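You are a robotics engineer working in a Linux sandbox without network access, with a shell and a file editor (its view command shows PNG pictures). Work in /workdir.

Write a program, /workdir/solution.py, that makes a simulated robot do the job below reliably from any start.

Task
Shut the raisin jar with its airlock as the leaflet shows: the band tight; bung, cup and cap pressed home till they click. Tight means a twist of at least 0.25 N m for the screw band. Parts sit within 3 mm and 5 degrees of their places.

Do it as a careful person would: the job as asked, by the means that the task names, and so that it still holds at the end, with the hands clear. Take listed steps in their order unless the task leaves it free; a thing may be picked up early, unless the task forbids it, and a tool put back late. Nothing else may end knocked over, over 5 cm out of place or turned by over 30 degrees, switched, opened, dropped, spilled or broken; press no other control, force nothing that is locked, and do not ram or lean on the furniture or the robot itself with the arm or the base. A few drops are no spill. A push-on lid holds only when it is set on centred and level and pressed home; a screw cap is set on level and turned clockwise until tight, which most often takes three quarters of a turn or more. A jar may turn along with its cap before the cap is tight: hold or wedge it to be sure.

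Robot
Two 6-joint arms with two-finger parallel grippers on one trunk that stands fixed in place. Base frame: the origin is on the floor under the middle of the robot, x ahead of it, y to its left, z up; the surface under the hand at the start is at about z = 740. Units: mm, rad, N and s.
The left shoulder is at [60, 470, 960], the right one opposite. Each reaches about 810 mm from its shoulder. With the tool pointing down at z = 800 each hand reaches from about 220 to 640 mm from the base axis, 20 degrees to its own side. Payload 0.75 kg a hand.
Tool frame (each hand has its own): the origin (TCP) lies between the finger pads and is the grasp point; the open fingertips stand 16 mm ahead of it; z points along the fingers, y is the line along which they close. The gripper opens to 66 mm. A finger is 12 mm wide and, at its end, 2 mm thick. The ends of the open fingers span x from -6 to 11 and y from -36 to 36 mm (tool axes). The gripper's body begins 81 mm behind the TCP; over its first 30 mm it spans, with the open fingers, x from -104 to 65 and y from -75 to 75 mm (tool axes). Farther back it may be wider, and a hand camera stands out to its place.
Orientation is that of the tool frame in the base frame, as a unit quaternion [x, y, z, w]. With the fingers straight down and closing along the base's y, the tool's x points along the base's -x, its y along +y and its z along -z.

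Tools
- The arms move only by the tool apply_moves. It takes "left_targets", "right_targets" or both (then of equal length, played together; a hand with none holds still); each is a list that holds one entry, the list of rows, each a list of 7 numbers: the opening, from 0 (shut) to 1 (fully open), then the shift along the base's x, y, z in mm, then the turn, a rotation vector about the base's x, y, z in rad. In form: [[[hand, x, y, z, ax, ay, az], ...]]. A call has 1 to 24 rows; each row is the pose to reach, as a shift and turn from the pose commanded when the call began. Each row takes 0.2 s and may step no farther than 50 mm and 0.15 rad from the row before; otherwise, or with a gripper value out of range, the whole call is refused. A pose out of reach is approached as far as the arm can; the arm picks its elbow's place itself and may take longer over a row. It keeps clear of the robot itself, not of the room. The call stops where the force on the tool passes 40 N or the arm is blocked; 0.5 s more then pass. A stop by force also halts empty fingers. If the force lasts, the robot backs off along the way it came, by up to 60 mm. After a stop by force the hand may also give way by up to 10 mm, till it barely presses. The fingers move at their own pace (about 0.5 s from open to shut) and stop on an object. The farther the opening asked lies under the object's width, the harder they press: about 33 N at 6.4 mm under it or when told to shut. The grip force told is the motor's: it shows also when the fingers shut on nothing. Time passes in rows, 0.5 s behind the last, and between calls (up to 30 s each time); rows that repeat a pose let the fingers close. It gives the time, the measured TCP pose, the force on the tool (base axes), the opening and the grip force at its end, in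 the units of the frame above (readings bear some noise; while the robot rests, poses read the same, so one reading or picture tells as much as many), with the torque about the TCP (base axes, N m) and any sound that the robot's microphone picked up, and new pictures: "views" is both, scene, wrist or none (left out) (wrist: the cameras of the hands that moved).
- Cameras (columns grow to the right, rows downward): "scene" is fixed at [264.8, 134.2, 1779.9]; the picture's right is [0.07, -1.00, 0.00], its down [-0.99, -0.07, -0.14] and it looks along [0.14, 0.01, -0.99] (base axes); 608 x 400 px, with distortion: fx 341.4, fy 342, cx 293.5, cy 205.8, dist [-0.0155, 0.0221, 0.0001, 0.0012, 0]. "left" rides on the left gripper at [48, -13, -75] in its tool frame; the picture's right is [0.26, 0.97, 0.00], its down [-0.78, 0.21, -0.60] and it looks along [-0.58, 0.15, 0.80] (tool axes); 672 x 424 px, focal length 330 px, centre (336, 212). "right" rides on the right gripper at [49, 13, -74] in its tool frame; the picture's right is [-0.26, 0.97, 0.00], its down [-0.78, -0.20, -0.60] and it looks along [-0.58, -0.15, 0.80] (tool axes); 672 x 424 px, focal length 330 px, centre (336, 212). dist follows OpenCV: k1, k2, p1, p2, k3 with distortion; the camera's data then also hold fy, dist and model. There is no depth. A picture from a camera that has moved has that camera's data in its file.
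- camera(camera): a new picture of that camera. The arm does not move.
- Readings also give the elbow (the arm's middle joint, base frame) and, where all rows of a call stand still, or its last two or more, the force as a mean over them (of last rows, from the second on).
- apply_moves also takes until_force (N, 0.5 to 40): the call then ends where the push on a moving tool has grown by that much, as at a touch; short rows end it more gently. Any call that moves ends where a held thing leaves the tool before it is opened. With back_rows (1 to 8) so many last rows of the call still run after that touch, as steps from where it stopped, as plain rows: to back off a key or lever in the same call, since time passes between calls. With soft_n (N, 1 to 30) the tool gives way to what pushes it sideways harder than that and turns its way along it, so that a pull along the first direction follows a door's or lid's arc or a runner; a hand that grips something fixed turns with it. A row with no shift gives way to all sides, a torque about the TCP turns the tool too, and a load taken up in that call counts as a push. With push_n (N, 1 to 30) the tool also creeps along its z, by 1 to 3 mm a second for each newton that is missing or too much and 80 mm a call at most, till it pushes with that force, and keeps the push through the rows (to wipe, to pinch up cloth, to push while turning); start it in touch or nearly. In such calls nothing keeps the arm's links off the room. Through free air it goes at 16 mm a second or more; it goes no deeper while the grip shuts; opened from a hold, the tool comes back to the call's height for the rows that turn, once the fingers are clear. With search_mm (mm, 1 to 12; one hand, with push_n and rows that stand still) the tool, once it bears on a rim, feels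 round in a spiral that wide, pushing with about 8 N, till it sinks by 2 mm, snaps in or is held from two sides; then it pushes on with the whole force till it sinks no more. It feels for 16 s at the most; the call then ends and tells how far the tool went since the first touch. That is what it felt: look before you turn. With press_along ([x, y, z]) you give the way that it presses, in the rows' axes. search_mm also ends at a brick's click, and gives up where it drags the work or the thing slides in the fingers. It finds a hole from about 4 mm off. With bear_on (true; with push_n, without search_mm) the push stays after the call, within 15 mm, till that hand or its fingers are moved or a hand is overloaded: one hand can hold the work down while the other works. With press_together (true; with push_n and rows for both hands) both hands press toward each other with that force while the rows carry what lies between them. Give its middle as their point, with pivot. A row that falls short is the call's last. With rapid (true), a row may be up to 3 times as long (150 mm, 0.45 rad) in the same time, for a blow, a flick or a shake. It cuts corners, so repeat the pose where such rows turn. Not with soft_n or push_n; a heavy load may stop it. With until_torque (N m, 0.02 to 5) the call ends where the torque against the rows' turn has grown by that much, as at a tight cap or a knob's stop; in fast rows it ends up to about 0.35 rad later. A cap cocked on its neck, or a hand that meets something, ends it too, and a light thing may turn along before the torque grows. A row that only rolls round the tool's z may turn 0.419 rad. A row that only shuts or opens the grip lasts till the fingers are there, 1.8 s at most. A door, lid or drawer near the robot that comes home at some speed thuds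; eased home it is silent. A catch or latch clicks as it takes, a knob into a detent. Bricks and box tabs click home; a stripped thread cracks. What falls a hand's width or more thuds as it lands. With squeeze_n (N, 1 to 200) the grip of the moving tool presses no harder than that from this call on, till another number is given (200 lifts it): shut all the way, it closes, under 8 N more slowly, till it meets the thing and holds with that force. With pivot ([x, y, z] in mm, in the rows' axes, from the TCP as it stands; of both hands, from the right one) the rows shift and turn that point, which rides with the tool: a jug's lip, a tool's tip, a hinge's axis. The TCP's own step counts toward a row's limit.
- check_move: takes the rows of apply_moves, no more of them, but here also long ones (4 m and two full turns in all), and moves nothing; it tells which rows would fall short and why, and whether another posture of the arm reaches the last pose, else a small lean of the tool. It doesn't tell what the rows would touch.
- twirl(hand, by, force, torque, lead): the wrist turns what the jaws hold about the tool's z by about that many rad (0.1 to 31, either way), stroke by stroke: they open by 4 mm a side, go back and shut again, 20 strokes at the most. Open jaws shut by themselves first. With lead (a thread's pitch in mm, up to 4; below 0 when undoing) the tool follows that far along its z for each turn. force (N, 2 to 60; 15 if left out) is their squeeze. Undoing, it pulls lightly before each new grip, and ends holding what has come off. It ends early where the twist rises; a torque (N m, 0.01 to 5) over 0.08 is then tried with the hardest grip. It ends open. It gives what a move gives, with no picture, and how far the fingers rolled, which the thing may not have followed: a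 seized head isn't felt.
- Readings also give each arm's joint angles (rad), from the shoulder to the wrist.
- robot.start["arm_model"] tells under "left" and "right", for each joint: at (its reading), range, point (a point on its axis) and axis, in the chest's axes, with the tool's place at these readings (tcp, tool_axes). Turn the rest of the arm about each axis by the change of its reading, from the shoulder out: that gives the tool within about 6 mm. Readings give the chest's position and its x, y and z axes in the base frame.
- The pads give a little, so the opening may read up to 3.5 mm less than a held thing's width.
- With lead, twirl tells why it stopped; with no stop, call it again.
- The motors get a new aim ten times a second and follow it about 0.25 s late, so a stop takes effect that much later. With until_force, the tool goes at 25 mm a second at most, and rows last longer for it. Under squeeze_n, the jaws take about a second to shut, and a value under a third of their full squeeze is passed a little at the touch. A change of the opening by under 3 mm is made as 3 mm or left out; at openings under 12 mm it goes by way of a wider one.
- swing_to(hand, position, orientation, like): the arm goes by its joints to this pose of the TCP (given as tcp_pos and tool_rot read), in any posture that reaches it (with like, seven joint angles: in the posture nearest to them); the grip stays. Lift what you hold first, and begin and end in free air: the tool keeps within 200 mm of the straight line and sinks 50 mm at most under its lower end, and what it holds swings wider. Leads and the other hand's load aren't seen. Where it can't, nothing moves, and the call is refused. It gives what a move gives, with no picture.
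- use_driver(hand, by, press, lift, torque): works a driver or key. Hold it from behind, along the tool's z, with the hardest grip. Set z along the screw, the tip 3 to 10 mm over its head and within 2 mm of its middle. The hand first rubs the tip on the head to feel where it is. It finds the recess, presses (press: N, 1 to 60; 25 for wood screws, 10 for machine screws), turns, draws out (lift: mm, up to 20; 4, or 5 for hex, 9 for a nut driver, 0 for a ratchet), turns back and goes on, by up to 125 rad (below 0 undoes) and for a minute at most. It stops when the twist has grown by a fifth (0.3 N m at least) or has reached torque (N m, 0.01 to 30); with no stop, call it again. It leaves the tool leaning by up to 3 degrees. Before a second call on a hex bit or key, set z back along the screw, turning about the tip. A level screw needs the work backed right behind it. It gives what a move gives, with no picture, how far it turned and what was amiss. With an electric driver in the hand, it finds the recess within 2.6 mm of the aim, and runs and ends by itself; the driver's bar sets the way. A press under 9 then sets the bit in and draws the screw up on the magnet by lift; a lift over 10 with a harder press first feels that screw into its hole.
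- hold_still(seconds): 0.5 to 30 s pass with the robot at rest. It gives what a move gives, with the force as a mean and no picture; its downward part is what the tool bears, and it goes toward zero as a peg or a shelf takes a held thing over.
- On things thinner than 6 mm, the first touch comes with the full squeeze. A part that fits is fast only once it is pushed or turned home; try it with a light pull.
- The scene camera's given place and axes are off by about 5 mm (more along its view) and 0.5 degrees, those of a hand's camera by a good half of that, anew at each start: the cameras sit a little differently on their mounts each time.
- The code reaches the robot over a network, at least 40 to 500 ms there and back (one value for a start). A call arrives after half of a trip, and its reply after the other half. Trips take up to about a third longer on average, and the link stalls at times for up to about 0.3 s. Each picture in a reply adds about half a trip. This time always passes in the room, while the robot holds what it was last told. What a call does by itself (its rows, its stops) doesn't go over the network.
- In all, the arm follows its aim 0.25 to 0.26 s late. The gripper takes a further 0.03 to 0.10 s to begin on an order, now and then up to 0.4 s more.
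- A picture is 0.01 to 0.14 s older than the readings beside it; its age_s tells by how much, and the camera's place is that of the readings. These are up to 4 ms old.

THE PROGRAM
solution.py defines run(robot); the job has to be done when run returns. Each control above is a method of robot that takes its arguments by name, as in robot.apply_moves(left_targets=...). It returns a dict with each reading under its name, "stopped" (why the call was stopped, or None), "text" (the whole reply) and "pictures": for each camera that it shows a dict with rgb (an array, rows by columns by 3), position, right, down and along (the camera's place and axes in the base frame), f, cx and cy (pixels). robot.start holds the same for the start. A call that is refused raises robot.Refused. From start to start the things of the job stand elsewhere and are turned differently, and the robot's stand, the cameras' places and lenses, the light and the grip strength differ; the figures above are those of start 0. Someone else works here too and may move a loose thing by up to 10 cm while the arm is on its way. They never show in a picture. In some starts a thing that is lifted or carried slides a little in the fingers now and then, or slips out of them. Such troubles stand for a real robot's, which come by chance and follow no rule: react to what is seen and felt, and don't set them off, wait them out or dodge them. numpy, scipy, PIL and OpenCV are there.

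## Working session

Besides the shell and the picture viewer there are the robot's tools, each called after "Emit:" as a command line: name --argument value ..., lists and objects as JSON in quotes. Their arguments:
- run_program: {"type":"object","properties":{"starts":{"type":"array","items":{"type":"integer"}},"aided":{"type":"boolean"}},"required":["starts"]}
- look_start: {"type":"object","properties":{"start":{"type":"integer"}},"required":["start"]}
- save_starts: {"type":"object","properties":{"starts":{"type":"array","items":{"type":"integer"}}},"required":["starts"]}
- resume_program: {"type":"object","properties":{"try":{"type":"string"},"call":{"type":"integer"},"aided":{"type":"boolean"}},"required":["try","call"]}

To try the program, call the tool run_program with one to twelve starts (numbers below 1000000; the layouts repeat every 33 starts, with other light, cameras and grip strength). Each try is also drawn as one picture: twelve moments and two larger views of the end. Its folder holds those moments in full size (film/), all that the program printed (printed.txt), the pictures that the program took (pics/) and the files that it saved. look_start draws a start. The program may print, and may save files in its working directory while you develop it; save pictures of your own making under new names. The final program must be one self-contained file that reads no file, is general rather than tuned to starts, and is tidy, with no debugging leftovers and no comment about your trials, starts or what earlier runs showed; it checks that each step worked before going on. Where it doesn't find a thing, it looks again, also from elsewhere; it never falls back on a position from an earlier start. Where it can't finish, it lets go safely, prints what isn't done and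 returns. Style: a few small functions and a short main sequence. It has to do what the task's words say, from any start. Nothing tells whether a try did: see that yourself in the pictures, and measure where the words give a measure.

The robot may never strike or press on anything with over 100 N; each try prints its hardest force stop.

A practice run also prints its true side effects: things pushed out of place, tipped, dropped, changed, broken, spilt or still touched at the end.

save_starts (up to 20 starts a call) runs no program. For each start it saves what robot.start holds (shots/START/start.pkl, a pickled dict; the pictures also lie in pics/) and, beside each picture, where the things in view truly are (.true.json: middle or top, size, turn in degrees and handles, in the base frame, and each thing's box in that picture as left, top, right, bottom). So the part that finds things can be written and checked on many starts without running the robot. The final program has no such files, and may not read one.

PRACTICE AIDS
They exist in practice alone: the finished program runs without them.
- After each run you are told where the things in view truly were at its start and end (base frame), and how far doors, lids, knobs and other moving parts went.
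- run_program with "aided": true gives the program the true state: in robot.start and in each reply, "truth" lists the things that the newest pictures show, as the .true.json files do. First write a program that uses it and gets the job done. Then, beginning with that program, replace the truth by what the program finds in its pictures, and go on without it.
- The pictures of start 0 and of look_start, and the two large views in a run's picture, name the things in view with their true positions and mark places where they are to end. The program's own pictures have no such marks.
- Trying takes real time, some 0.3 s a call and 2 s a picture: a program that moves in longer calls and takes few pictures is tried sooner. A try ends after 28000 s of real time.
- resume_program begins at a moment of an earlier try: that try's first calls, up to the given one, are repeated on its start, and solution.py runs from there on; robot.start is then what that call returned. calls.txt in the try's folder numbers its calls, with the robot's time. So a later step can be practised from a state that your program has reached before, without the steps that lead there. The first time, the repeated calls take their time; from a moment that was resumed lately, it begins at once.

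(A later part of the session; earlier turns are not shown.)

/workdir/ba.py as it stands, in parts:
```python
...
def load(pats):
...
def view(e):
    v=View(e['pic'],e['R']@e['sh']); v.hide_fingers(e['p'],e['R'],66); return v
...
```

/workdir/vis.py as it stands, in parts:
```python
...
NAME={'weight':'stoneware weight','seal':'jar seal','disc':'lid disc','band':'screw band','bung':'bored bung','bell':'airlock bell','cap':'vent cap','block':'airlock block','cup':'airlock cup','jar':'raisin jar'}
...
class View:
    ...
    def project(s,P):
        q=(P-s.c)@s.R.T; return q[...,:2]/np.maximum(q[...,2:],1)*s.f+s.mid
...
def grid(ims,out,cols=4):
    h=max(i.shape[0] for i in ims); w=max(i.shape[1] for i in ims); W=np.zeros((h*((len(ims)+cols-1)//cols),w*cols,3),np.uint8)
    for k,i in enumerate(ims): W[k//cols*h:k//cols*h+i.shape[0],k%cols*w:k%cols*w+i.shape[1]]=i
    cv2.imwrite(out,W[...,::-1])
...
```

```bash
cd /workdir && cat vis.py && cat ba.py && cat ba2.py
```

```text
import numpy as np, cv2
from scipy.spatial.transform import Rotation as Rot
UP=np.array([0.,0,1])
def unit(v): v=np.asarray(v,float); return v/np.linalg.norm(v,axis=-1,keepdims=True)
SHAPE={
 'weight':[(0,21,0,11),(0,8,11,23.5)],
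 'seal':[(19,22,0,6),(19,27,6,9.5)],
 'disc':[(8,17.5,0,6),(8,27,6,9),(8.5,12.5,9,21)],
 'band':[(28,31,0,18),(20,31,18,21)],
 'bung':[(4,8,0,11),(5,12.5,11,19)],
 'bell':[(0,10,0,30)],
 'cap':[(0,19.5,0,12)],
 'block':[(4.5,24,0,20)],
 'cup':[(0,4,0,12),(0,6,12,20),(0,16,26,48),(0,16,48,76)],
 'jar':[(0,40,0,88),(23,26.5,98,118)],
}
NAME={'weight':'stoneware weight','seal':'jar seal','disc':'lid disc','band':'screw band','bung':'bored bung','bell':'airlock bell','cap':'vent cap','block':'airlock block','cup':'airlock cup','jar':'raisin jar'}
FINGER=np.array([[7.5,0,16],[-2.2,0,16],[-22.2,5.5,-41],[7.5,2.6,16],[15.2,18,-21],[34,5.5,-41],[34,30,-41],[-22,30,-41],[10,8,-55]])
class View:
    def __init__(s,pic,shift=np.zeros(3)):
        s.rgb=pic['rgb']; s.R=np.array([pic['right'],pic['down'],pic['along']]); s.c=np.array(pic['position'])+shift
        u,_,vt=np.linalg.svd(s.R); s.R=u@vt
        s.f=pic['f']; s.mid=np.array([pic['cx'],pic['cy']])-.5
        s.log=cv2.GaussianBlur(np.log(s.rgb.astype(np.float32)+20),(0,0),.8)
        gx=cv2.Sobel(s.log,-1,1,0,scale=1/8); gy=cv2.Sobel(s.log,-1,0,1,scale=1/8)
        s.J=cv2.GaussianBlur(np.dstack([(gx*gx-gy*gy).sum(2),(2*gx*gy).sum(2)]),(0,0),.8)
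        s.free=np.zeros(s.rgb.shape[:2],np.uint8); s.free[4:-4,4:-4]=1; s.solids=[]
    def project(s,P):
        q=(P-s.c)@s.R.T; return q[...,:2]/np.maximum(q[...,2:],1)*s.f+s.mid
    def ray(s,u): u=np.asarray(u,float); return unit(np.concatenate([(u-s.mid)/s.f,np.ones(u.shape[:-1]+(1,))],-1)@s.R)
    def hide_fingers(s,p,R,w):
        for sg in (1,-1):
            P=(FINGER+[0,w/2,0])*[1,sg,1]
            for idx in ([0,1,2,3,4,5,7],[2,4,5,6,7,8]):
                hull=cv2.convexHull(np.int32(s.project(P[idx]@R.T+p)))
                cv2.fillConvexPoly(s.free,hull,0); cv2.polylines(s.free,[hull],True,0,7)
    def at(s,img,u):
        u=np.rint(u).astype(int); return img[np.clip(u[...,1],0,img.shape[0]-1),np.clip(u[...,0],0,img.shape[1]-1)]
def hidden(P,c,shape,pos,axis,grow=-.15):
    """which points the tubes hide from c"""
    z0=(c-pos)@axis; dz=(P-c)@axis; dz=np.where(abs(dz)<1e-6,1e-6,dz)
    a=c-pos-z0*axis; d=P-c-dz[:,None]*axis
    near=-(d@a)/np.maximum((d*d).sum(1),1e-9); out=np.zeros(len(P),bool)
    rad=lambda t:np.linalg.norm(a+d*t[:,None],axis=1)
    for ri,ro,lo,hi in shape:
        t0,t1=np.sort([(lo-grow-z0)/dz,(hi+grow-z0)/dz],0); t0=np.maximum(t0,0); t1=np.minimum(t1,1)
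        out|=(t0<t1)&(rad(np.clip(near,t0,t1))<ro+grow)&(np.maximum(rad(t0),rad(t1))>ri-grow)
    return out
def outline(v,shape,pos,axis,gap=1.6,ids=False):
    """visible edge points of a round part and their tangents"""
    e1=v.c-pos; e1=e1-(e1@axis)*axis; dist=np.linalg.norm(e1); e1/=dist; e2=np.cross(axis,e1); P=[];T=[];I=[]
    for k,(ri,ro,lo,hi) in enumerate(shape):
        for j,(r,z) in enumerate(((ro,hi),(ro,lo),(ri,hi))):
            if r>0:
                a=np.linspace(0,2*np.pi,int(6.3*r/gap),endpoint=False)[:,None]
                P.append(pos+z*axis+r*(np.cos(a)*e1+np.sin(a)*e2)); T.append(np.cos(a)*e2-np.sin(a)*e1); I+=[k*10+j]*len(a)
        if dist>ro*1.2:
            z=np.arange(lo+gap,hi-gap/2,gap*1.5)[:,None]; c=ro/dist
            for sg in (1,-1):
                P.append(pos+z*axis+ro*(c*e1+sg*np.sqrt(1-c*c)*e2)); T.append(np.tile(axis,(len(z),1))); I+=[k*10+3]*len(z)
    P=np.vstack(P);T=np.vstack(T);I=np.array(I)
    keep=~hidden(P,v.c,shape,pos,axis)&(v.at(v.free,v.project(P))>0)
    for o in v.solids: keep&=~hidden(P,v.c,*o,grow=1.)
    return (P[keep],T[keep],I[keep]) if ids else (P[keep],T[keep])
def normals(v,P,T):
    u=v.project(P); t=unit(v.project(P+.05*T)-u); return u,np.c_[-t[:,1],t[:,0]]
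def strength(v,u,n):
    j=v.at(v.J,u); e=np.sqrt(np.maximum(j[...,0]*(n[:,0]**2-n[:,1]**2)+j[...,1]*2*n[:,0]*n[:,1],0))
    return e/(e+.03)*v.at(v.free,u)
def slide(v,P,T,reach,depth):
    """the shift that lays the points best on edges"""
    u,n=normals(v,P,T); mid=P.mean(0); ray=unit(mid-v.c); px=np.linalg.norm(mid-v.c)/v.f
    k=int(reach/px/2); g=np.stack(np.meshgrid(*[np.arange(-k,k+1)*2]*2),-1).reshape(-1,1,2); best=(-1,None)
    for dz in np.arange(-int(depth/(8*px)),int(depth/(8*px))+1)*8*px:
        sc=strength(v,v.project(P+dz*ray)+g,n).mean(1); i=sc.argmax()
        if sc[i]>best[0]:
            m=mid+dz*ray; best=(sc[i],v.c+v.ray(v.project(m)+g[i,0])*np.linalg.norm(m-v.c)-mid)
    return best[1]
def nearest_edge(v,u,n,k):
    o=np.arange(-2*k-1,2*k+1.1,.5); G=(u[:,None]+n[:,None]*o[:,None]).astype(np.float32)
    c=cv2.remap(v.log,G[...,0],G[...,1],cv2.INTER_LINEAR,borderMode=cv2.BORDER_REPLICATE)
    e=np.linalg.norm(c[:,2:]-c[:,:-2],axis=2); o=o[1:-1]
    a,b,c=e[:,:-2],e[:,1:-1],e[:,2:]; o=o[1:-1]
    i=(((b>=a)&(b>=c))*b/(b+.05)*np.exp(-.5*(o/k)**2)).argmax(1); r=np.arange(len(u)); a,b,c=a[r,i],b[r,i],c[r,i]
    return o[i]+.25*np.clip((a-c)/(a-2*b+c-1e-9),-1,1), b*b/(b*b+.03**2)
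def fit(v,shape,pos,axis=UP,reach=15,depth=12,lean=.05,ret=False):
    pos=np.array(pos,float); ax0=axis=unit(axis); P,T=outline(v,shape,pos,axis,2.5)
    if len(P)<15: return None
    if reach: pos=pos+slide(v,P,T,reach,depth)
    for k in (4,3,2.5,2,2,1.5,1.5,1.2,1.2):
        P,T=outline(v,shape,pos,axis)
        if len(P)<15: return None
        u,n=normals(v,P,T); d,w=nearest_edge(v,u,n,k); mid=P.mean(0)
        dP=[np.tile(e,(len(P),1)) for e in np.eye(3)]+[np.cross(e,P-mid) for e in np.eye(3)]
        J=np.array([((v.project(P+1e-3*m)-u)*n).sum(1)*1e3 for m in dP]).T
        W=np.diag([1e-3]*3+[1/lean**2]*3); x0=np.r_[0,0,0,np.cross(axis,ax0)]; x=np.zeros(6)
        for _ in range(4):
            ww=w/(1+((d-J@x)/(k/2.5))**2)**2
            H=J.T@(J*ww[:,None])+W; x=np.linalg.solve(H,J.T@(ww*d)+W@x0)
        R=Rot.from_rotvec(x[3:]); pos=mid+x[:3]+R.apply(pos-mid); axis=R.apply(axis)
    return pos,axis,ww.mean(),len(P)
def draw(v,fits,scale=3,crop=True,size=None):
    im=cv2.resize(v.rgb,None,fx=scale,fy=scale,interpolation=cv2.INTER_CUBIC); U=[]
    for shape,pos,axis in fits:
        P,T=outline(v,shape,pos,axis,2.2); u=(v.project(P)+.5)*scale-.5; U.append(u)
        for q in u: cv2.circle(im,tuple(np.int32(q*16)),16,(255,0,255),-1,cv2.LINE_AA,4)
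    if crop and len(np.vstack(U)):
        U=np.vstack(U); c=(U.min(0)+U.max(0))/2; h=max(np.ptp(U,axis=0))/2*1.15+20
        im=cv2.getRectSubPix(im,(int(2*h),int(2*h)),tuple(map(float,c)))
    if size: im=cv2.resize(im,(size,size),interpolation=cv2.INTER_AREA)
    return im[::-1,::-1]
def grid(ims,out,cols=4):
    h=max(i.shape[0] for i in ims); w=max(i.shape[1] for i in ims); W=np.zeros((h*((len(ims)+cols-1)//cols),w*cols,3),np.uint8)
    for k,i in enumerate(ims): W[k//cols*h:k//cols*h+i.shape[0],k%cols*w:k%cols*w+i.shape[1]]=i
    cv2.imwrite(out,W[...,::-1])
def finger_edges(p,R,w):
    P=[];T=[]
    for sg in (1,-1):
        F=((FINGER+[0,w/2,0])*[1,sg,1])@R.T+p
        for a,b,t in ((0,1,np.linspace(.2,.8,10)),(1,2,np.linspace(.04,.9,30)),(3,4,np.linspace(.05,.6,20))):
            P.append(F[a]+(F[b]-F[a])*t[:,None]); T.append(np.tile(unit(F[b]-F[a]),(len(t),1)))
    return np.vstack(P),np.vstack(T)
def mount_shift(v,p,R,w):
    """how far the camera sits from its given place, in tool axes"""
    P,T=finger_edges(p,R,w); s=slide(v,P,T,9,9)
    for k in (4,3,2,2,1.5,1.2,1.2):
        u,n=normals(v,P+s,T); d,w=nearest_edge(v,u,n,k); w=w*v.at(v.free,u)
        J=np.array([((v.project(P+s+1e-3*m)-u)*n).sum(1)*1e3 for m in np.eye(3)]).T; x=np.zeros(3)
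        for _ in range(4):
            ww=w/(1+((d-J@x)/(k/2.5))**2)**2; x=np.linalg.solve(J.T@(J*ww[:,None]),J.T@(ww*d))
        s=s+x
    return -R.T@s,ww.mean()
from vis import *; import pickle,glob,sys
import vis
MOUNT={h:(np.array([48.4,s*12.8,-74.8]),np.array([[-s*.2565,.9666,0],[-.7755,-s*.206,-.5968],[-.5769,-s*.1528,.8024]])) for h,s in (('left',-1),('right',1))}
def toolpose(pic,h):
    R=np.array([pic['right'],pic['down'],pic['along']]).T@MOUNT[h][1]; return pic['position']-R@MOUNT[h][0],R
def load(pats):
    out=[]
    for f in sorted(sum([glob.glob(p) for p in pats],[])):
        L=[e for e in pickle.load(open(f,'rb')) if e['cam']!='scene']; sh={}
        for h in MOUNT:
            a=[mount_shift(View(e['r']['pictures'][h]),*toolpose(e['r']['pictures'][h],h),66)[0] for e in L if e['cam']==h][:5]
            if a: sh[h]=np.median(a,0); print(f,h,sh[h].round(2),np.std(a,0).round(2))
        for e in L:
            h=e['cam']; pic=e['r']['pictures'][h]; p,R=toolpose(pic,h)
            T={t['name']:t for t in e['r']['truth']}
            out.append(dict(f=f,h=h,pic=pic,p=p,R=R,sh=sh[h],tag={b:a for a,b in NAME.items()}.get(e['tag'],e['tag']),T={n:T[NAME[n]] for n in NAME if NAME[n] in T}))
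    return out
def view(e):
    v=View(e['pic'],e['R']@e['sh']); v.hide_fingers(e['p'],e['R'],66); return v
if __name__=='__main__':
    D=load(['runs/005_*/log.pkl','runs/007_*/log.pkl']); pickle.dump(D,open('tmp/D.pkl','wb')); print(len(D))
from ba import *
D=pickle.load(open('tmp/D.pkl','rb'))
SH={'weight':[[0,20.8,0,11],[0,7.5,11,23]],'seal':[[19,22,0,6],[19,27,6,9.5]],'disc':[[8,17.5,0,6],[8,27,6,9],[8.8,12.5,9,21]],
 'band':[[28,31,0,18],[20,31,18,21]],'bung':[[4,7,0,11],[5,12.5,11,19]],'bell':[[0,10,0,30]],'cap':[[0,19.5,0,12]],'block':[[4.5,24,0,20]]}
def objs(e): return [(n,np.array([*e['T'][n]['centre'][:2],740.])) for n in SH if n in e['T']]
def setpose(v,e): v.c=e['c'].copy(); v.R=e['Rc'].copy()
V=[]
for e in D:
    v=view(e); v.solids=[([(0,41,0,118)],np.array([*e['T']['jar']['centre'][:2],740.]),UP)] if 'jar' in e['T'] else []
    if 'cup' in e['T']: v.solids.append(([(0,40,0,32)],np.array([*e['T']['cup']['centre'][:2],740.]),UP))
    O=objs(e); PT=[outline(v,SH[n],c,UP,2.5) for n,c in O]
    if sum(len(p[0])>25 for p in PT)<2: continue
    # coarse: rotation and shift about the tcp
    P=np.vstack([p[0] for p in PT]);T=np.vstack([p[1] for p in PT]); u,n=normals(v,P,T); rng=np.random.default_rng(0); x=np.zeros(6)
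    for sc in (1,.6,.35,.2,.1):
        X=x+rng.normal(size=(2500,6))*np.array([4,4,4,.025,.025,.015])*sc; X[0]=x
        Q=P+X[:,None,:3]+np.cross(X[:,None,3:],P-e['p']); s=strength(v,v.project(Q),n).mean(1); x=X[s.argmax()]
    Rm=Rot.from_rotvec(x[3:]).as_matrix(); e['c']=Rm.T@(v.c-e['p']-x[:3])+e['p']; e['Rc']=v.R@Rm; e['off']={n:np.zeros(2) for n,_ in O}; e['c0']=v.c.copy(); e['R0']=v.R.copy(); V.append((e,v))
print(len(V))
for it,k in enumerate((4,3,3,2,2,2,1.5,1.5,1.2,1.2,1.2)):
    idx={}; 
    for n in SH:
        for t in range(len(SH[n])):
            for j in range(4): idx[n,t,j]=len(idx)
    H=np.eye(len(idx))*1.; b=np.zeros(len(idx)); keep=[]
    for e,v in V:
        setpose(v,e); O=objs(e); JJ=[];DD=[];WW=[]; m=6+2*len(O)
        for oi,(nm,c) in enumerate(O):
            c=c+np.r_[e['off'][nm],0]; P,T,I=outline(v,SH[nm],c,UP,ids=True)
            if len(P)<25 or np.linalg.norm(c-v.c)>330: continue
            u,n=normals(v,P,T); d,w=nearest_edge(v,u,n,k); g=lambda m_:((v.project(P+1e-3*m_)-u)*n).sum(1)*1e3
            J=np.zeros((len(P),m+len(idx)))
            for a in range(3): J[:,a]=g(np.eye(3)[a]); J[:,3+a]=g(np.cross(np.eye(3)[a],P-e['p']))
            J[:,6+2*oi:8+2*oi]=J[:,:2]; gr=g(unit((P-c)*[1,1,0]))
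            for i in range(len(P)):
                t,j=divmod(I[i],10); J[i,m+idx[nm,t,0 if j==2 else 1]]=gr[i]
                if j<3: J[i,m+idx[nm,t,2 if j==1 else 3]]=J[i,2]
            JJ.append(J);DD.append(d);WW.append(w/(1+(d/(k/2.5))**2)**2)
        if not JJ: e['q']=0; continue
        J=np.vstack(JJ);d=np.concatenate(DD);w=np.concatenate(WW); e['q']=w.mean(); e['n']=len(JJ)
        A=J.T@(J*w[:,None]); r=J.T@(w*d); pr=np.r_[[.01]*3,[50]*3,[10]*(m-6)]; A[:m,:m]+=np.diag(pr); r[6:m]-=10*np.concatenate([e['off'][n] for n,_ in O])
        Ai=np.linalg.inv(A[:m,:m]); keep.append((e,O,Ai,A[:m,m:],r[:m]))
        if e['q']>.3 and it>1: H+=A[m:,m:]-A[m:,:m]@Ai@A[:m,m:]; b+=r[m:]-A[m:,:m]@Ai@r[:m]
    ds=np.linalg.solve(H,b)
    for (n,t,j),i in idx.items(): SH[n][t][j]+=ds[i]
    for e,O,Ai,B,r in keep:
        x=Ai@(r-B@ds); Rm=Rot.from_rotvec(x[3:6]).as_matrix(); e['c']=Rm.T@(e['c']-e['p']-x[:3])+e['p']; e['Rc']=e['Rc']@Rm
        for oi,(nm,c) in enumerate(O): e['off'][nm]+=x[6+2*oi:8+2*oi]
    print(it,np.percentile([e['q'] for e,v in V],[10,50,90]).round(2))
for n in SH: print(n,np.round(SH[n],2).tolist())
pickle.dump(([e for e,v in V],SH),open('tmp/D2.pkl','wb'))
```

```bash
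cd /workdir && cat solution.py && cat lib0.py | head -80 && cat sheet.py && cat shots/0/pics/*scene*.true.json | head -c 3000; ls shots/0 shots/0/pics start0/pics
```

```text
import numpy as np
from scipy.spatial.transform import Rotation as Rot
SHOULDER={'left':np.array([60.,470,960]),'right':np.array([60.,-470,960])}
UPPER,FORE,HAND=np.hypot(60,300),300.,200.
def rz(a): c,s=np.cos(a),np.sin(a); return np.array([[c,-s,0],[s,c,0],[0,0,1]])
def ry(a): c,s=np.cos(a),np.sin(a); return np.array([[c,0,s],[0,1,0],[-s,0,c]])
def fk(side,q):
    F=rz(q[0])@ry(q[1]+q[2]); R=F@rz(q[3])@ry(q[4])@rz(q[5])
    return SHOULDER[side]+UPPER*(rz(q[0])@ry(q[1]))[:,2]+FORE*F[:,2]+HAND*R[:,2],R
def ik(side,p,R):
    w=p-HAND*R[:,2]-SHOULDER[side]; c=(w@w-UPPER**2-FORE**2)/(2*UPPER*FORE)
    bend=np.arccos(np.clip(c,-1,1)); az=np.arctan2(w[1],w[0])
    lift=np.arctan2(np.hypot(w[0],w[1]),w[2])-np.arctan2(FORE*np.sin(bend),UPPER+FORE*np.cos(bend))
    M=(rz(az)@ry(lift+bend)).T@R; s=1 if M[0,2]>=0 else -1
    return np.array([az,lift,bend,np.arctan2(s*M[1,2],s*M[0,2]),s*np.arccos(np.clip(M[2,2],-1,1)),np.arctan2(s*M[2,1],-s*M[2,0])])
def tool_rot(az,tilt=0,roll=0): return rz(az)@ry(np.pi-tilt)@rz(roll)
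def azim(h,p): d=np.asarray(p)[:2]-SHOULDER[h][:2]; return np.arctan2(d[1],d[0])
class Arm:
    def __init__(s,robot,side):
        s.robot=robot; s.side=side; s.opening=1.; s.note(robot.start)
    def note(s,r):
        s.r=r; s.pos=np.array(r[s.side+'_tcp_pos']); s.rot=Rot.from_quat(r[s.side+'_tool_rot']).as_matrix(); s.width=r[s.side+'_gripper_width']; return r
    def rows(s,rows,**k):
        return s.note(s.robot.apply_moves(**{s.side+'_targets':[[[float(s.opening),*map(float,r)] for r in rows]]},**k))
    def through(s,poses,step=40.,**k):
        pts=[(s.pos,s.rot)]
        for p,R in poses:
            p0,R0=pts[-1]; rv=Rot.from_matrix(R@R0.T).as_rotvec(); n=int(max(np.linalg.norm(p-p0)/step,np.linalg.norm(rv)/.13))+1
            pts+=[(p0+(p-p0)*i/n,Rot.from_rotvec(rv*i/n).as_matrix()@R0) for i in range(1,n+1)]
        for i in range(0,len(pts)-1,24):
            p0,R0=pts[i]; r=s.rows([[*(p-p0),*Rot.from_matrix(R@R0.T).as_rotvec()] for p,R in pts[i+1:i+25]],**k)
            if r['stopped']: print('stopped',r['stopped']); break
        return r
    def settle(s,p,R,way=(0,0,-1),tries=3,tol=.8,log=None):
        q=ik(s.side,p,R); sg=np.where(ik(s.side,p+8*np.array(way),R)-q>-1e-4,1,-1)
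        back=np.array([.014,.025,.025,.02,.02,.02])*sg
        for _ in range(tries):
            pre=fk(s.side,q-back); mid=fk(s.side,q-back*.4)
            s.through([pre,pre,mid,(p,R)])
            e=p-s.pos
            if log is not None: log.append(np.r_[e,np.degrees(Rot.from_matrix(R@s.rot.T).as_rotvec())])
            if np.linalg.norm(e)<tol: break
def run(robot):
    f=open('out.txt','w'); np.set_printoptions(linewidth=200,suppress=True)
    h='left'; a=Arm(robot,h)
    robot.swing_to(hand='right',position=[300,-560,1040],orientation=Rot.from_matrix(tool_rot(-.3,.3)).as_quat().tolist())
    for p,tilt in (([330,130,880],0),([440,100,900],0),([420,40,980],.3)):
        p=np.array(p,float); R=tool_rot(azim(h,p),tilt)
        r=a.note(robot.swing_to(hand=h,position=p.tolist(),orientation=Rot.from_matrix(R).as_quat().tolist()))
        q=ik(h,p,R); print('posture',q.round(2),file=f)
        def play(qs):
            rows=[]
            for x in qs:
                pp,RR=fk(h,x); rows.append([*(pp-p),*Rot.from_matrix(RR@R.T).as_rotvec()])
            a.rows(rows); return ((ik(h,a.pos,a.rot)-q)*1000).round(1),(a.pos-p).round(1),a.r[h+'_force']
        for sg in (1,-1):
            back=np.array([.02,.03,.03,.03,.02,.02])*sg
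            for n,hold in ((2,0),(6,0),(6,3),(18,0)):
                for rep in range(3):
                    print(sg,n,hold,*play([q-back]*3+[q-back*(1-i/n) for i in range(1,n+1)]+[q]*hold),file=f)
            print(' wait',*play([q]*20),file=f)
        for rep in range(3):
            amp=np.linspace(1,0,13)[:-1]*(-1)**(np.arange(12)+rep)
            print('dither',*play([q+np.array([.01,.02,.02,.02,.01,.01])*x for x in np.repeat(amp,2)][:-1]+[q]),file=f)
    f.close()
import numpy as np, json, pickle
from scipy.spatial.transform import Rotation as Rot
SH={'left':np.array([60.,470,960]),'right':np.array([60.,-470,960])}
def unit(v): v=np.asarray(v,float); return v/np.linalg.norm(v)
def tool_rot(az,tilt=0,roll=0):
    """fingers lean by tilt toward azimuth az, camera on the near side"""
    R0=np.diag([-1.,1,-1])
    return Rot.from_euler('z',az).as_matrix()@Rot.from_euler('y',-tilt).as_matrix()@R0@Rot.from_euler('z',roll).as_matrix()
def azim(h,p): d=np.asarray(p)[:2]-SH[h][:2]; return np.arctan2(d[1],d[0])
class Bot:
    def __init__(s,robot):
        s.r=robot; s.last=robot.start; s.open={'left':1.,'right':1.}; s.log=[]
    def pose(s,h): return np.array(s.last[h+'_tcp_pos']),Rot.from_quat(s.last[h+'_tool_rot']).as_matrix()
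    def call(s,h,rows,**k):
        s.last=s.r.apply_moves(**{h+'_targets':[[list(map(float,r)) for r in rows]]},**k); return s.last
    def shift(s,h,d,rv=(0,0,0),step=35,rstep=.12,hold=0,**k):
        d=np.array(d,float); rv=np.array(rv,float)
        n=max(1,int(np.ceil(max(np.linalg.norm(d)/step,np.linalg.norm(rv)/rstep))))
        parts=int(np.ceil(n/(24-hold))); n=int(np.ceil(n/parts))
        for _ in range(parts):
            rows=[[s.open[h],*(d*i/n/parts),*(rv*i/n/parts)] for i in range(1,n+1)]
            r=s.call(h,rows+[rows[-1]]*hold,**k)
            if r['stopped']: print('stopped',r['stopped']); break
        return r
    def goto(s,h,p,R,**k):
        p0,R0=s.pose(h)
        return s.shift(h,np.array(p)-p0,Rot.from_matrix(R@R0.T).as_rotvec(),**k)
    def grip(s,h,o,**k):
        s.open[h]=o; return s.call(h,[[o,0,0,0,0,0,0]]*2,**k)
    def pic(s,cam,tag=''):
        r=s.r.camera(camera=cam)
        s.log.append(dict(tag=tag,cam=cam,r={k:v for k,v in r.items()},last={k:v for k,v in s.last.items() if k!='pictures'}))
        return r['pictures'][cam]
    def save(s,name='log.pkl'): pickle.dump(s.log,open(name,'wb'))
import sys
from PIL import Image, ImageDraw
def sheet(files,out,cols=3,scale=1.0,rot=True,crop=None):
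    ims=[]
    for f in files:
        im=Image.open(f).convert('RGB')
        if crop: im=im.crop(crop)
        if rot and ('left' in f or 'right' in f): im=im.rotate(180)
        im=im.resize((int(im.width*scale),int(im.height*scale)),Image.LANCZOS)
        ImageDraw.Draw(im).text((3,3),f.split('/')[-1],fill=(255,255,0))
        ims.append(im)
    w=max(i.width for i in ims);h=max(i.height for i in ims)
    W=Image.new('RGB',(w*cols,h*((len(ims)+cols-1)//cols)))
    for i,im in enumerate(ims): W.paste(im,(w*(i%cols),h*(i//cols)))
    W.save(out)
if __name__=='__main__':
    import argparse
    a=argparse.ArgumentParser(); a.add_argument('files',nargs='+'); a.add_argument('-o',default='/workdir/tmp/s.png'); a.add_argument('-c',type=int,default=3); a.add_argument('-s',type=float,default=1); a.add_argument('-r',action='store_true'); a.add_argument('--crop',default=None)
    x=a.parse_args(); sheet(x.files,x.o,x.c,x.s,x.r,tuple(map(int,x.crop.split(','))) if x.crop else None)
{"time_s": 0.0, "things": [{"name": "raisin jar", "centre": [509.0, 94.0, 799.0], "size": [80.0, 80.0, 118.0], "yaw": 101.0, "tilt": 0, "foot_top_z": [740.0, 858.0], "box": [303, 155, 331, 187]}, {"name": "stoneware weight", "centre": [362.0, 124.0, 752.0], "size": [42.0, 42.0, 24.0], "yaw": -160.0, "tilt": 0, "foot_top_z": [740.0, 763.0], "box": [295, 214, 309, 228]}, {"name": "jar seal", "centre": [485.0, 224.0, 745.0], "size": [54.0, 54.0, 10.0], "yaw": 19.0, "tilt": 0, "foot_top_z": [740.0, 749.0], "box": [264, 170, 282, 187]}, {"name": "lid disc", "centre": [282.0, 154.0, 750.0], "size": [54.0, 54.0, 21.0], "yaw": -154.0, "tilt": 0, "foot_top_z": [740.0, 761.0], "box": [281, 238, 299, 255]}, {"name": "airlock bell", "centre": [602.0, 130.0, 755.0], "size": [20.0, 20.0, 30.0], "yaw": 21.0, "tilt":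 0, "foot_top_z": [740.0, 770.0], "box": [303, 140, 309, 148]}, {"name": "screw band", "centre": [438.0, -36.0, 750.0], "size": [62.0, 62.0, 21.0], "yaw": -87.0, "tilt": 0, "foot_top_z": [740.0, 761.0], "box": [345, 190, 367, 211]}, {"name": "bored bung", "centre": [283.0, 54.0, 749.0], "size": [26.0, 25.0, 19.0], "yaw": -125.0, "tilt": 0, "foot_top_z": [740.0, 759.0], "box": [319, 244, 328, 253]}, {"name": "airlock cup", "centre": [618.0, -35.0, 756.0], "size": [32.0, 32.0, 76.0], "yaw": -40.0, "tilt": 90, "foot_top_z": [740.0, 772.0], "box": [348, 134, 369, 155]}, {"name": "vent cap", "centre": [349.0, 0.0, 746.0], "size": [39.0, 39.0, 12.0], "yaw": 78.0, "tilt": 0, "foot_top_z": [740.0, 752.0], "box": [336, 222, 349, 235]}, {"name": "airlock block", "centre": [540.0, -70.0, 750.0], "size": [48.0, 48.0, 20.0], "yaw": -90.0, "tilt": 0, "foot_top_z": [740.0, 760.0], "box": [360, 160, 377, 177]}, {"name": "dried starter pack", "centre": [335.0, 375.0, 748.0], "size": [70.0, 45.0, 17.0], "yaw": -4.0, "tilt": 0, "foot_top_z": [740.0, 757.0], "box": [222, 219, 228, 236]}, {"name": "salt pack", "centre": [445.0, 375.0, 748.0], "size": [65.0, 40.0, 17.0], "yaw": 5.0, "tilt": 0, "foot_top_z": [740.0, 757.0]}, {"name": "malt tin", "centre": [545.0, 380.0, 748.0], "size": [46.0, 46.0, 17.0], "yaw": -90.0, "tilt": 0, "foot_top_z": [740.0, 757.0], "box": [217, 148, 225, 164]}, {"name": "brown mailer right inner wall", "centre": [401.0, 479.0, 741.0], "handles": [[401.0, 457.0, 741.0]], "moves": "turns", "axis": [-1.0, 0.0, 0.0], "pivot": [401.0, 509.0, 741.0], "now": -0.0, "shut_open": [90.0, 0.0], "box": [177, 183, 200, 215]}, {"name": "brown mailer right wall top", "centre": [401.0, 512.0, 741.0], "moves": "turns", "axis": [-1.0, 0.0, 0.0], "pivot": [401.0, 516.0, 741.0], "now":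 -0.0, "shut_open": [90.0, 0.0], "box": [175, 183, 181, 214]}]}shots/0:
pics
start.pkl

shots/0/pics:
000_left.json
000_left.png
000_left.true.json
000_right.json
000_right.png
000_right.true.json
000_scene.json
000_scene.png
000_scene.true.json

start0/pics:
000_left.json
000_left.png
000_right.json
000_right.png
000_scene.json
000_scene.png
```

View /workdir/start0/pics/000_scene.png

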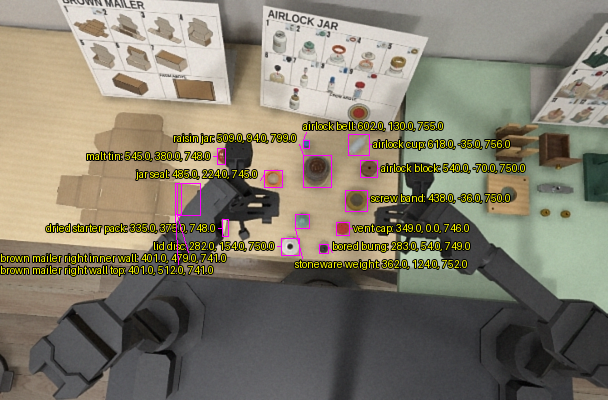

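```bash
cd /workdir && cat > t2.py <<'E'
from ba import *
D,SH=pickle.load(open('tmp/D2.pkl','rb'))
ims=[]
for e in D:
    if e['tag']=='jar':
        v=view(e); v.c=e['c']; v.R=e['Rc']
        c=np.array([*e['T']['jar']['centre'][:2],800.]); u=v.project(c); print(e['f'],round(e['q'],2),(e['c']-c).round(0))
        im=cv2.getRectSubPix(v.rgb,(220,220),tuple(map(float,u)))[::-1,::-1]
        ims.append(cv2.resize(im,None,fx=2,fy=2,interpolation=cv2.INTER_CUBIC))
grid(ims,'tmp/s.png',4)
E
python3 t2.py; ls runs; ls runs/005_start0 runs/005_start0/pics | head -50
```

```text
runs/005_start0/log.pkl 0.74 [-82.  54. 140.]
runs/005_start0/log.pkl 0.37 [-88.  92.  90.]
runs/007_start10/log.pkl 0.54 [-52. -24. 163.]
runs/007_start10/log.pkl 0.59 [-35. -44. 191.]
runs/007_start10/log.pkl 0.51 [-34. -45. 168.]
runs/007_start10/log.pkl 0.63 [-80.  -8. 172.]
runs/007_start10/log.pkl 0.75 [-83. -54. 146.]
runs/007_start20/log.pkl 0.59 [-34.  33. 160.]
runs/007_start20/log.pkl 0.52 [-47.  10. 189.]
runs/007_start20/log.pkl 0.53 [-46.  11. 164.]
runs/007_start20/log.pkl 0.62 [-24.  70. 160.]
runs/007_start20/log.pkl 0.57 [-60.  67. 140.]
runs/007_start26/log.pkl 0.44 [-58. -10. 189.]
runs/007_start26/log.pkl 0.56 [-51.  61. 161.]
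runs/007_start3/log.pkl 0.71 [  2. -60. 166.]
runs/007_start3/log.pkl 0.71 [  33. -100.  194.]
runs/007_start3/log.pkl 0.72 [  37. -101.  180.]
runs/007_start3/log.pkl 0.61 [-69. -25. 159.]
runs/007_start3/log.pkl 0.63 [-64. -64. 140.]
runs/007_start32/log.pkl 0.66 [-49.  21. 163.]
runs/007_start32/log.pkl 0.24 [-60.  63. 163.]
runs/007_start6/log.pkl 0.41 [ 37.  32. 164.]
runs/007_start6/log.pkl 0.59 [ 31.  10. 197.]
runs/007_start6/log.pkl 0.58 [ 30.  10. 174.]
runs/007_start6/log.pkl 0.58 [ 34.  70. 162.]
runs/007_start6/log.pkl 0.63 [ -0.  56. 139.]
002_start1
004_start0
005_start0
006_start0
007_start10
007_start17
007_start20
007_start26
007_start3
007_start32
007_start5
007_start6
008_start5
runs/005_start0:
calls.txt
film
film.png
log.pkl
pics
printed.txt
solution.py

runs/005_start0/pics:
000_left.json
000_left.png
000_right.json
000_right.png
000_scene.json
000_scene.png
007_left.json
007_left.png
011_left.json
011_left.png
017_left.json
017_left.png
020_left.json
020_left.png
026_left.json
026_left.png
030_left.json
030_left.png
036_left.json
036_left.png
039_left.json
039_left.png
045_left.json
045_left.png
049_left.json
049_left.png
052_left.json
052_left.png
061_right.json
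061_right.png
065_right.json
065_right.png
071_right.json
071_right.png
074_right.json
074_right.png
080_right.json
080_right.png
086_right.json
086_right.png
```

View /workdir/tmp/s.png

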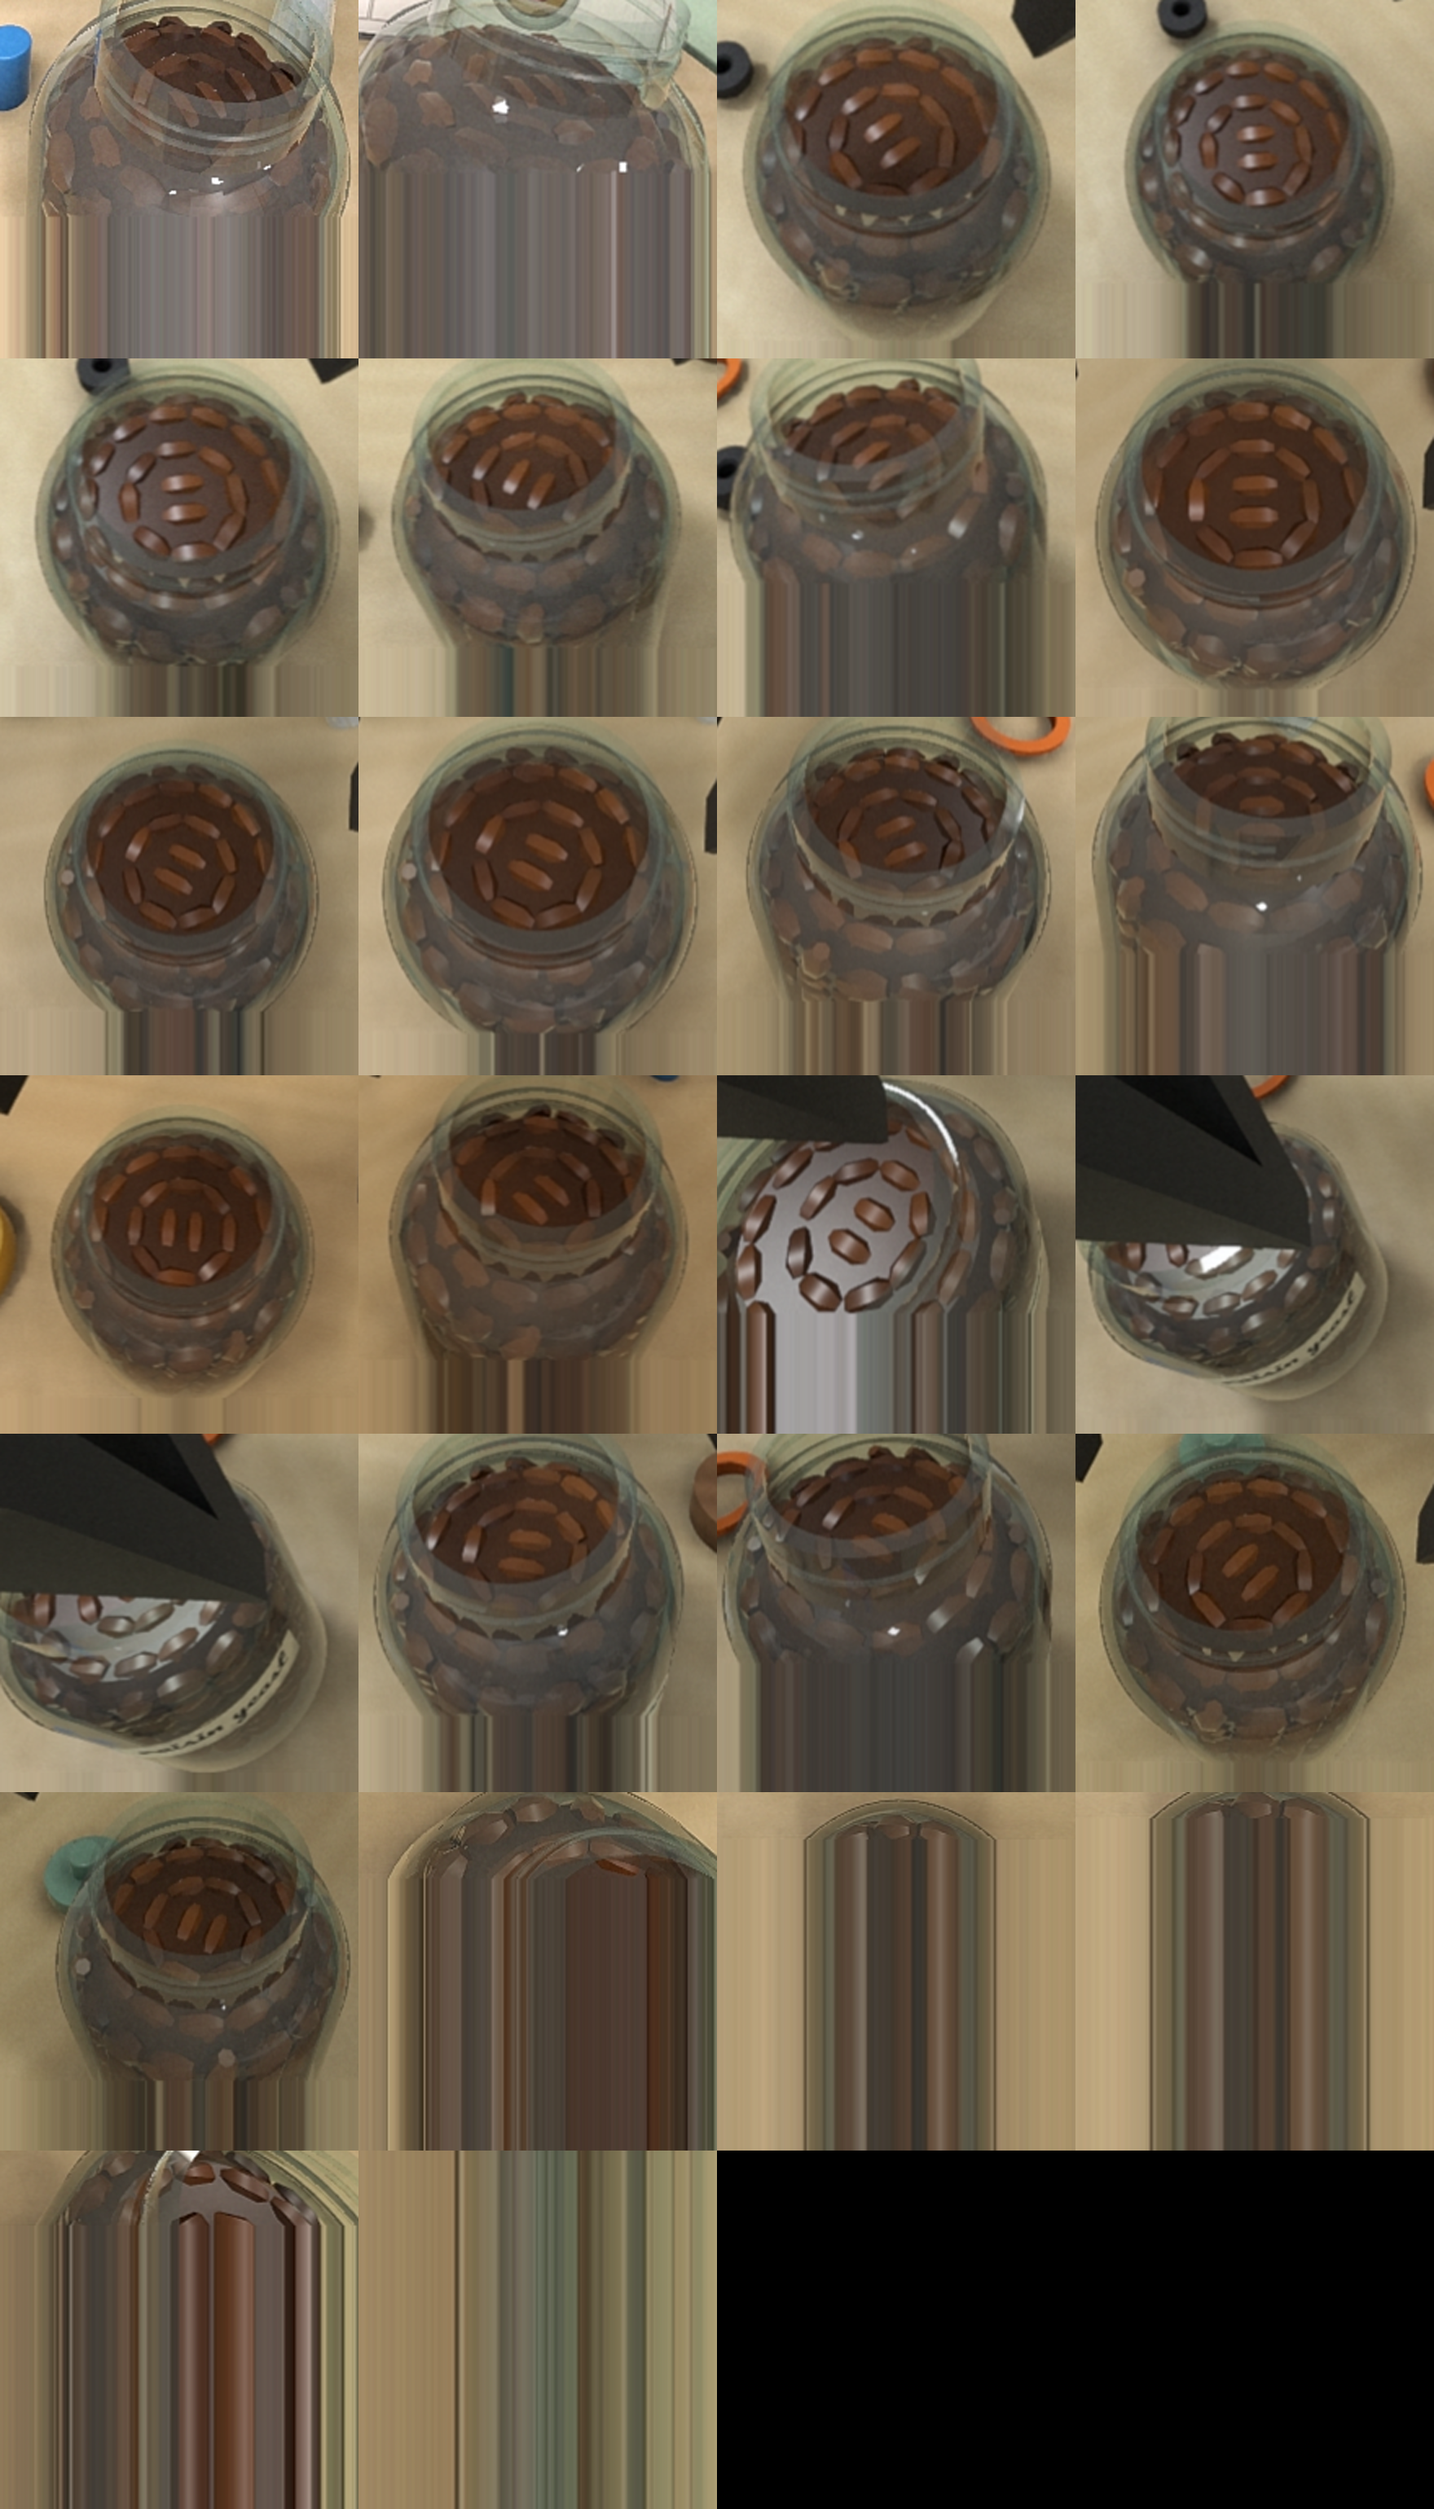

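```bash
cd /workdir && cat > lay.py <<'E'
import json,glob,numpy as np
from vis import NAME
def layout(s):
    T={}
    for f in glob.glob(f'shots/{s}/pics/*.true.json'):
        for t in json.load(open(f))['things']: T[t['name']]=t
    return T
if __name__=='__main__':
    import matplotlib; matplotlib.use('Agg'); import matplotlib.pyplot as plt
E
python3 -c "import matplotlib; print(matplotlib.__version__)"; cat > t3.py <<'E'
from lay import *; import cv2
from vis import grid
COL={'weight':(60,160,150),'seal':(255,120,0),'disc':(255,255,255),'band':(220,190,40),'bung':(0,0,0),'bell':(0,100,255),'cap':(255,0,0),'block':(110,60,20),'cup':(170,200,220),'jar':(90,30,30)}
INV={b:a for a,b in NAME.items()}
ims=[]
for s in range(33):
    T=layout(s); im=np.full((220,330,3),150,np.uint8); k=1/3
    P=lambda c:(int(165-c[1]*k),int(270-c[0]*k))
    for y in (470,-470):
        for r in (535,590): cv2.circle(im,P((60,y)),int(r*k),(110,110,110),1)
    for n,t in T.items():
        if 'size' not in t: continue
        if n in INV: cv2.circle(im,P(t['centre']),int(max(t['size'][:2])/2*k) if INV[n]!='cup' else 12,COL[INV[n]],-1)
        else:
            r=cv2.boxPoints(((t['centre'][0],t['centre'][1]),(t['size'][0],t['size'][1]),t['yaw'])); cv2.polylines(im,[np.int32([P(c) for c in r])],True,(200,0,200))
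    j=np.array(T['raisin jar']['centre'][:2]) if 'raisin jar' in T else np.zeros(2)
    cv2.putText(im,f"{s} {min(np.hypot(*(j-[60,470])),np.hypot(*(j-[60,-470]))):.0f}",(3,14),0,.5,(0,0,0)); cv2.rectangle(im,(0,0),(329,219),(0,0,0)); ims.append(im)
grid(ims,'tmp/s.png',5)
E
python3 t3.py
```

```text
Traceback (most recent call last):
  File "<string>", line 1, in <module>
    import matplotlib; print(matplotlib.__version__)
    ^^^^^^^^^^^^^^^^^
ModuleNotFoundError: No module named 'matplotlib'
```

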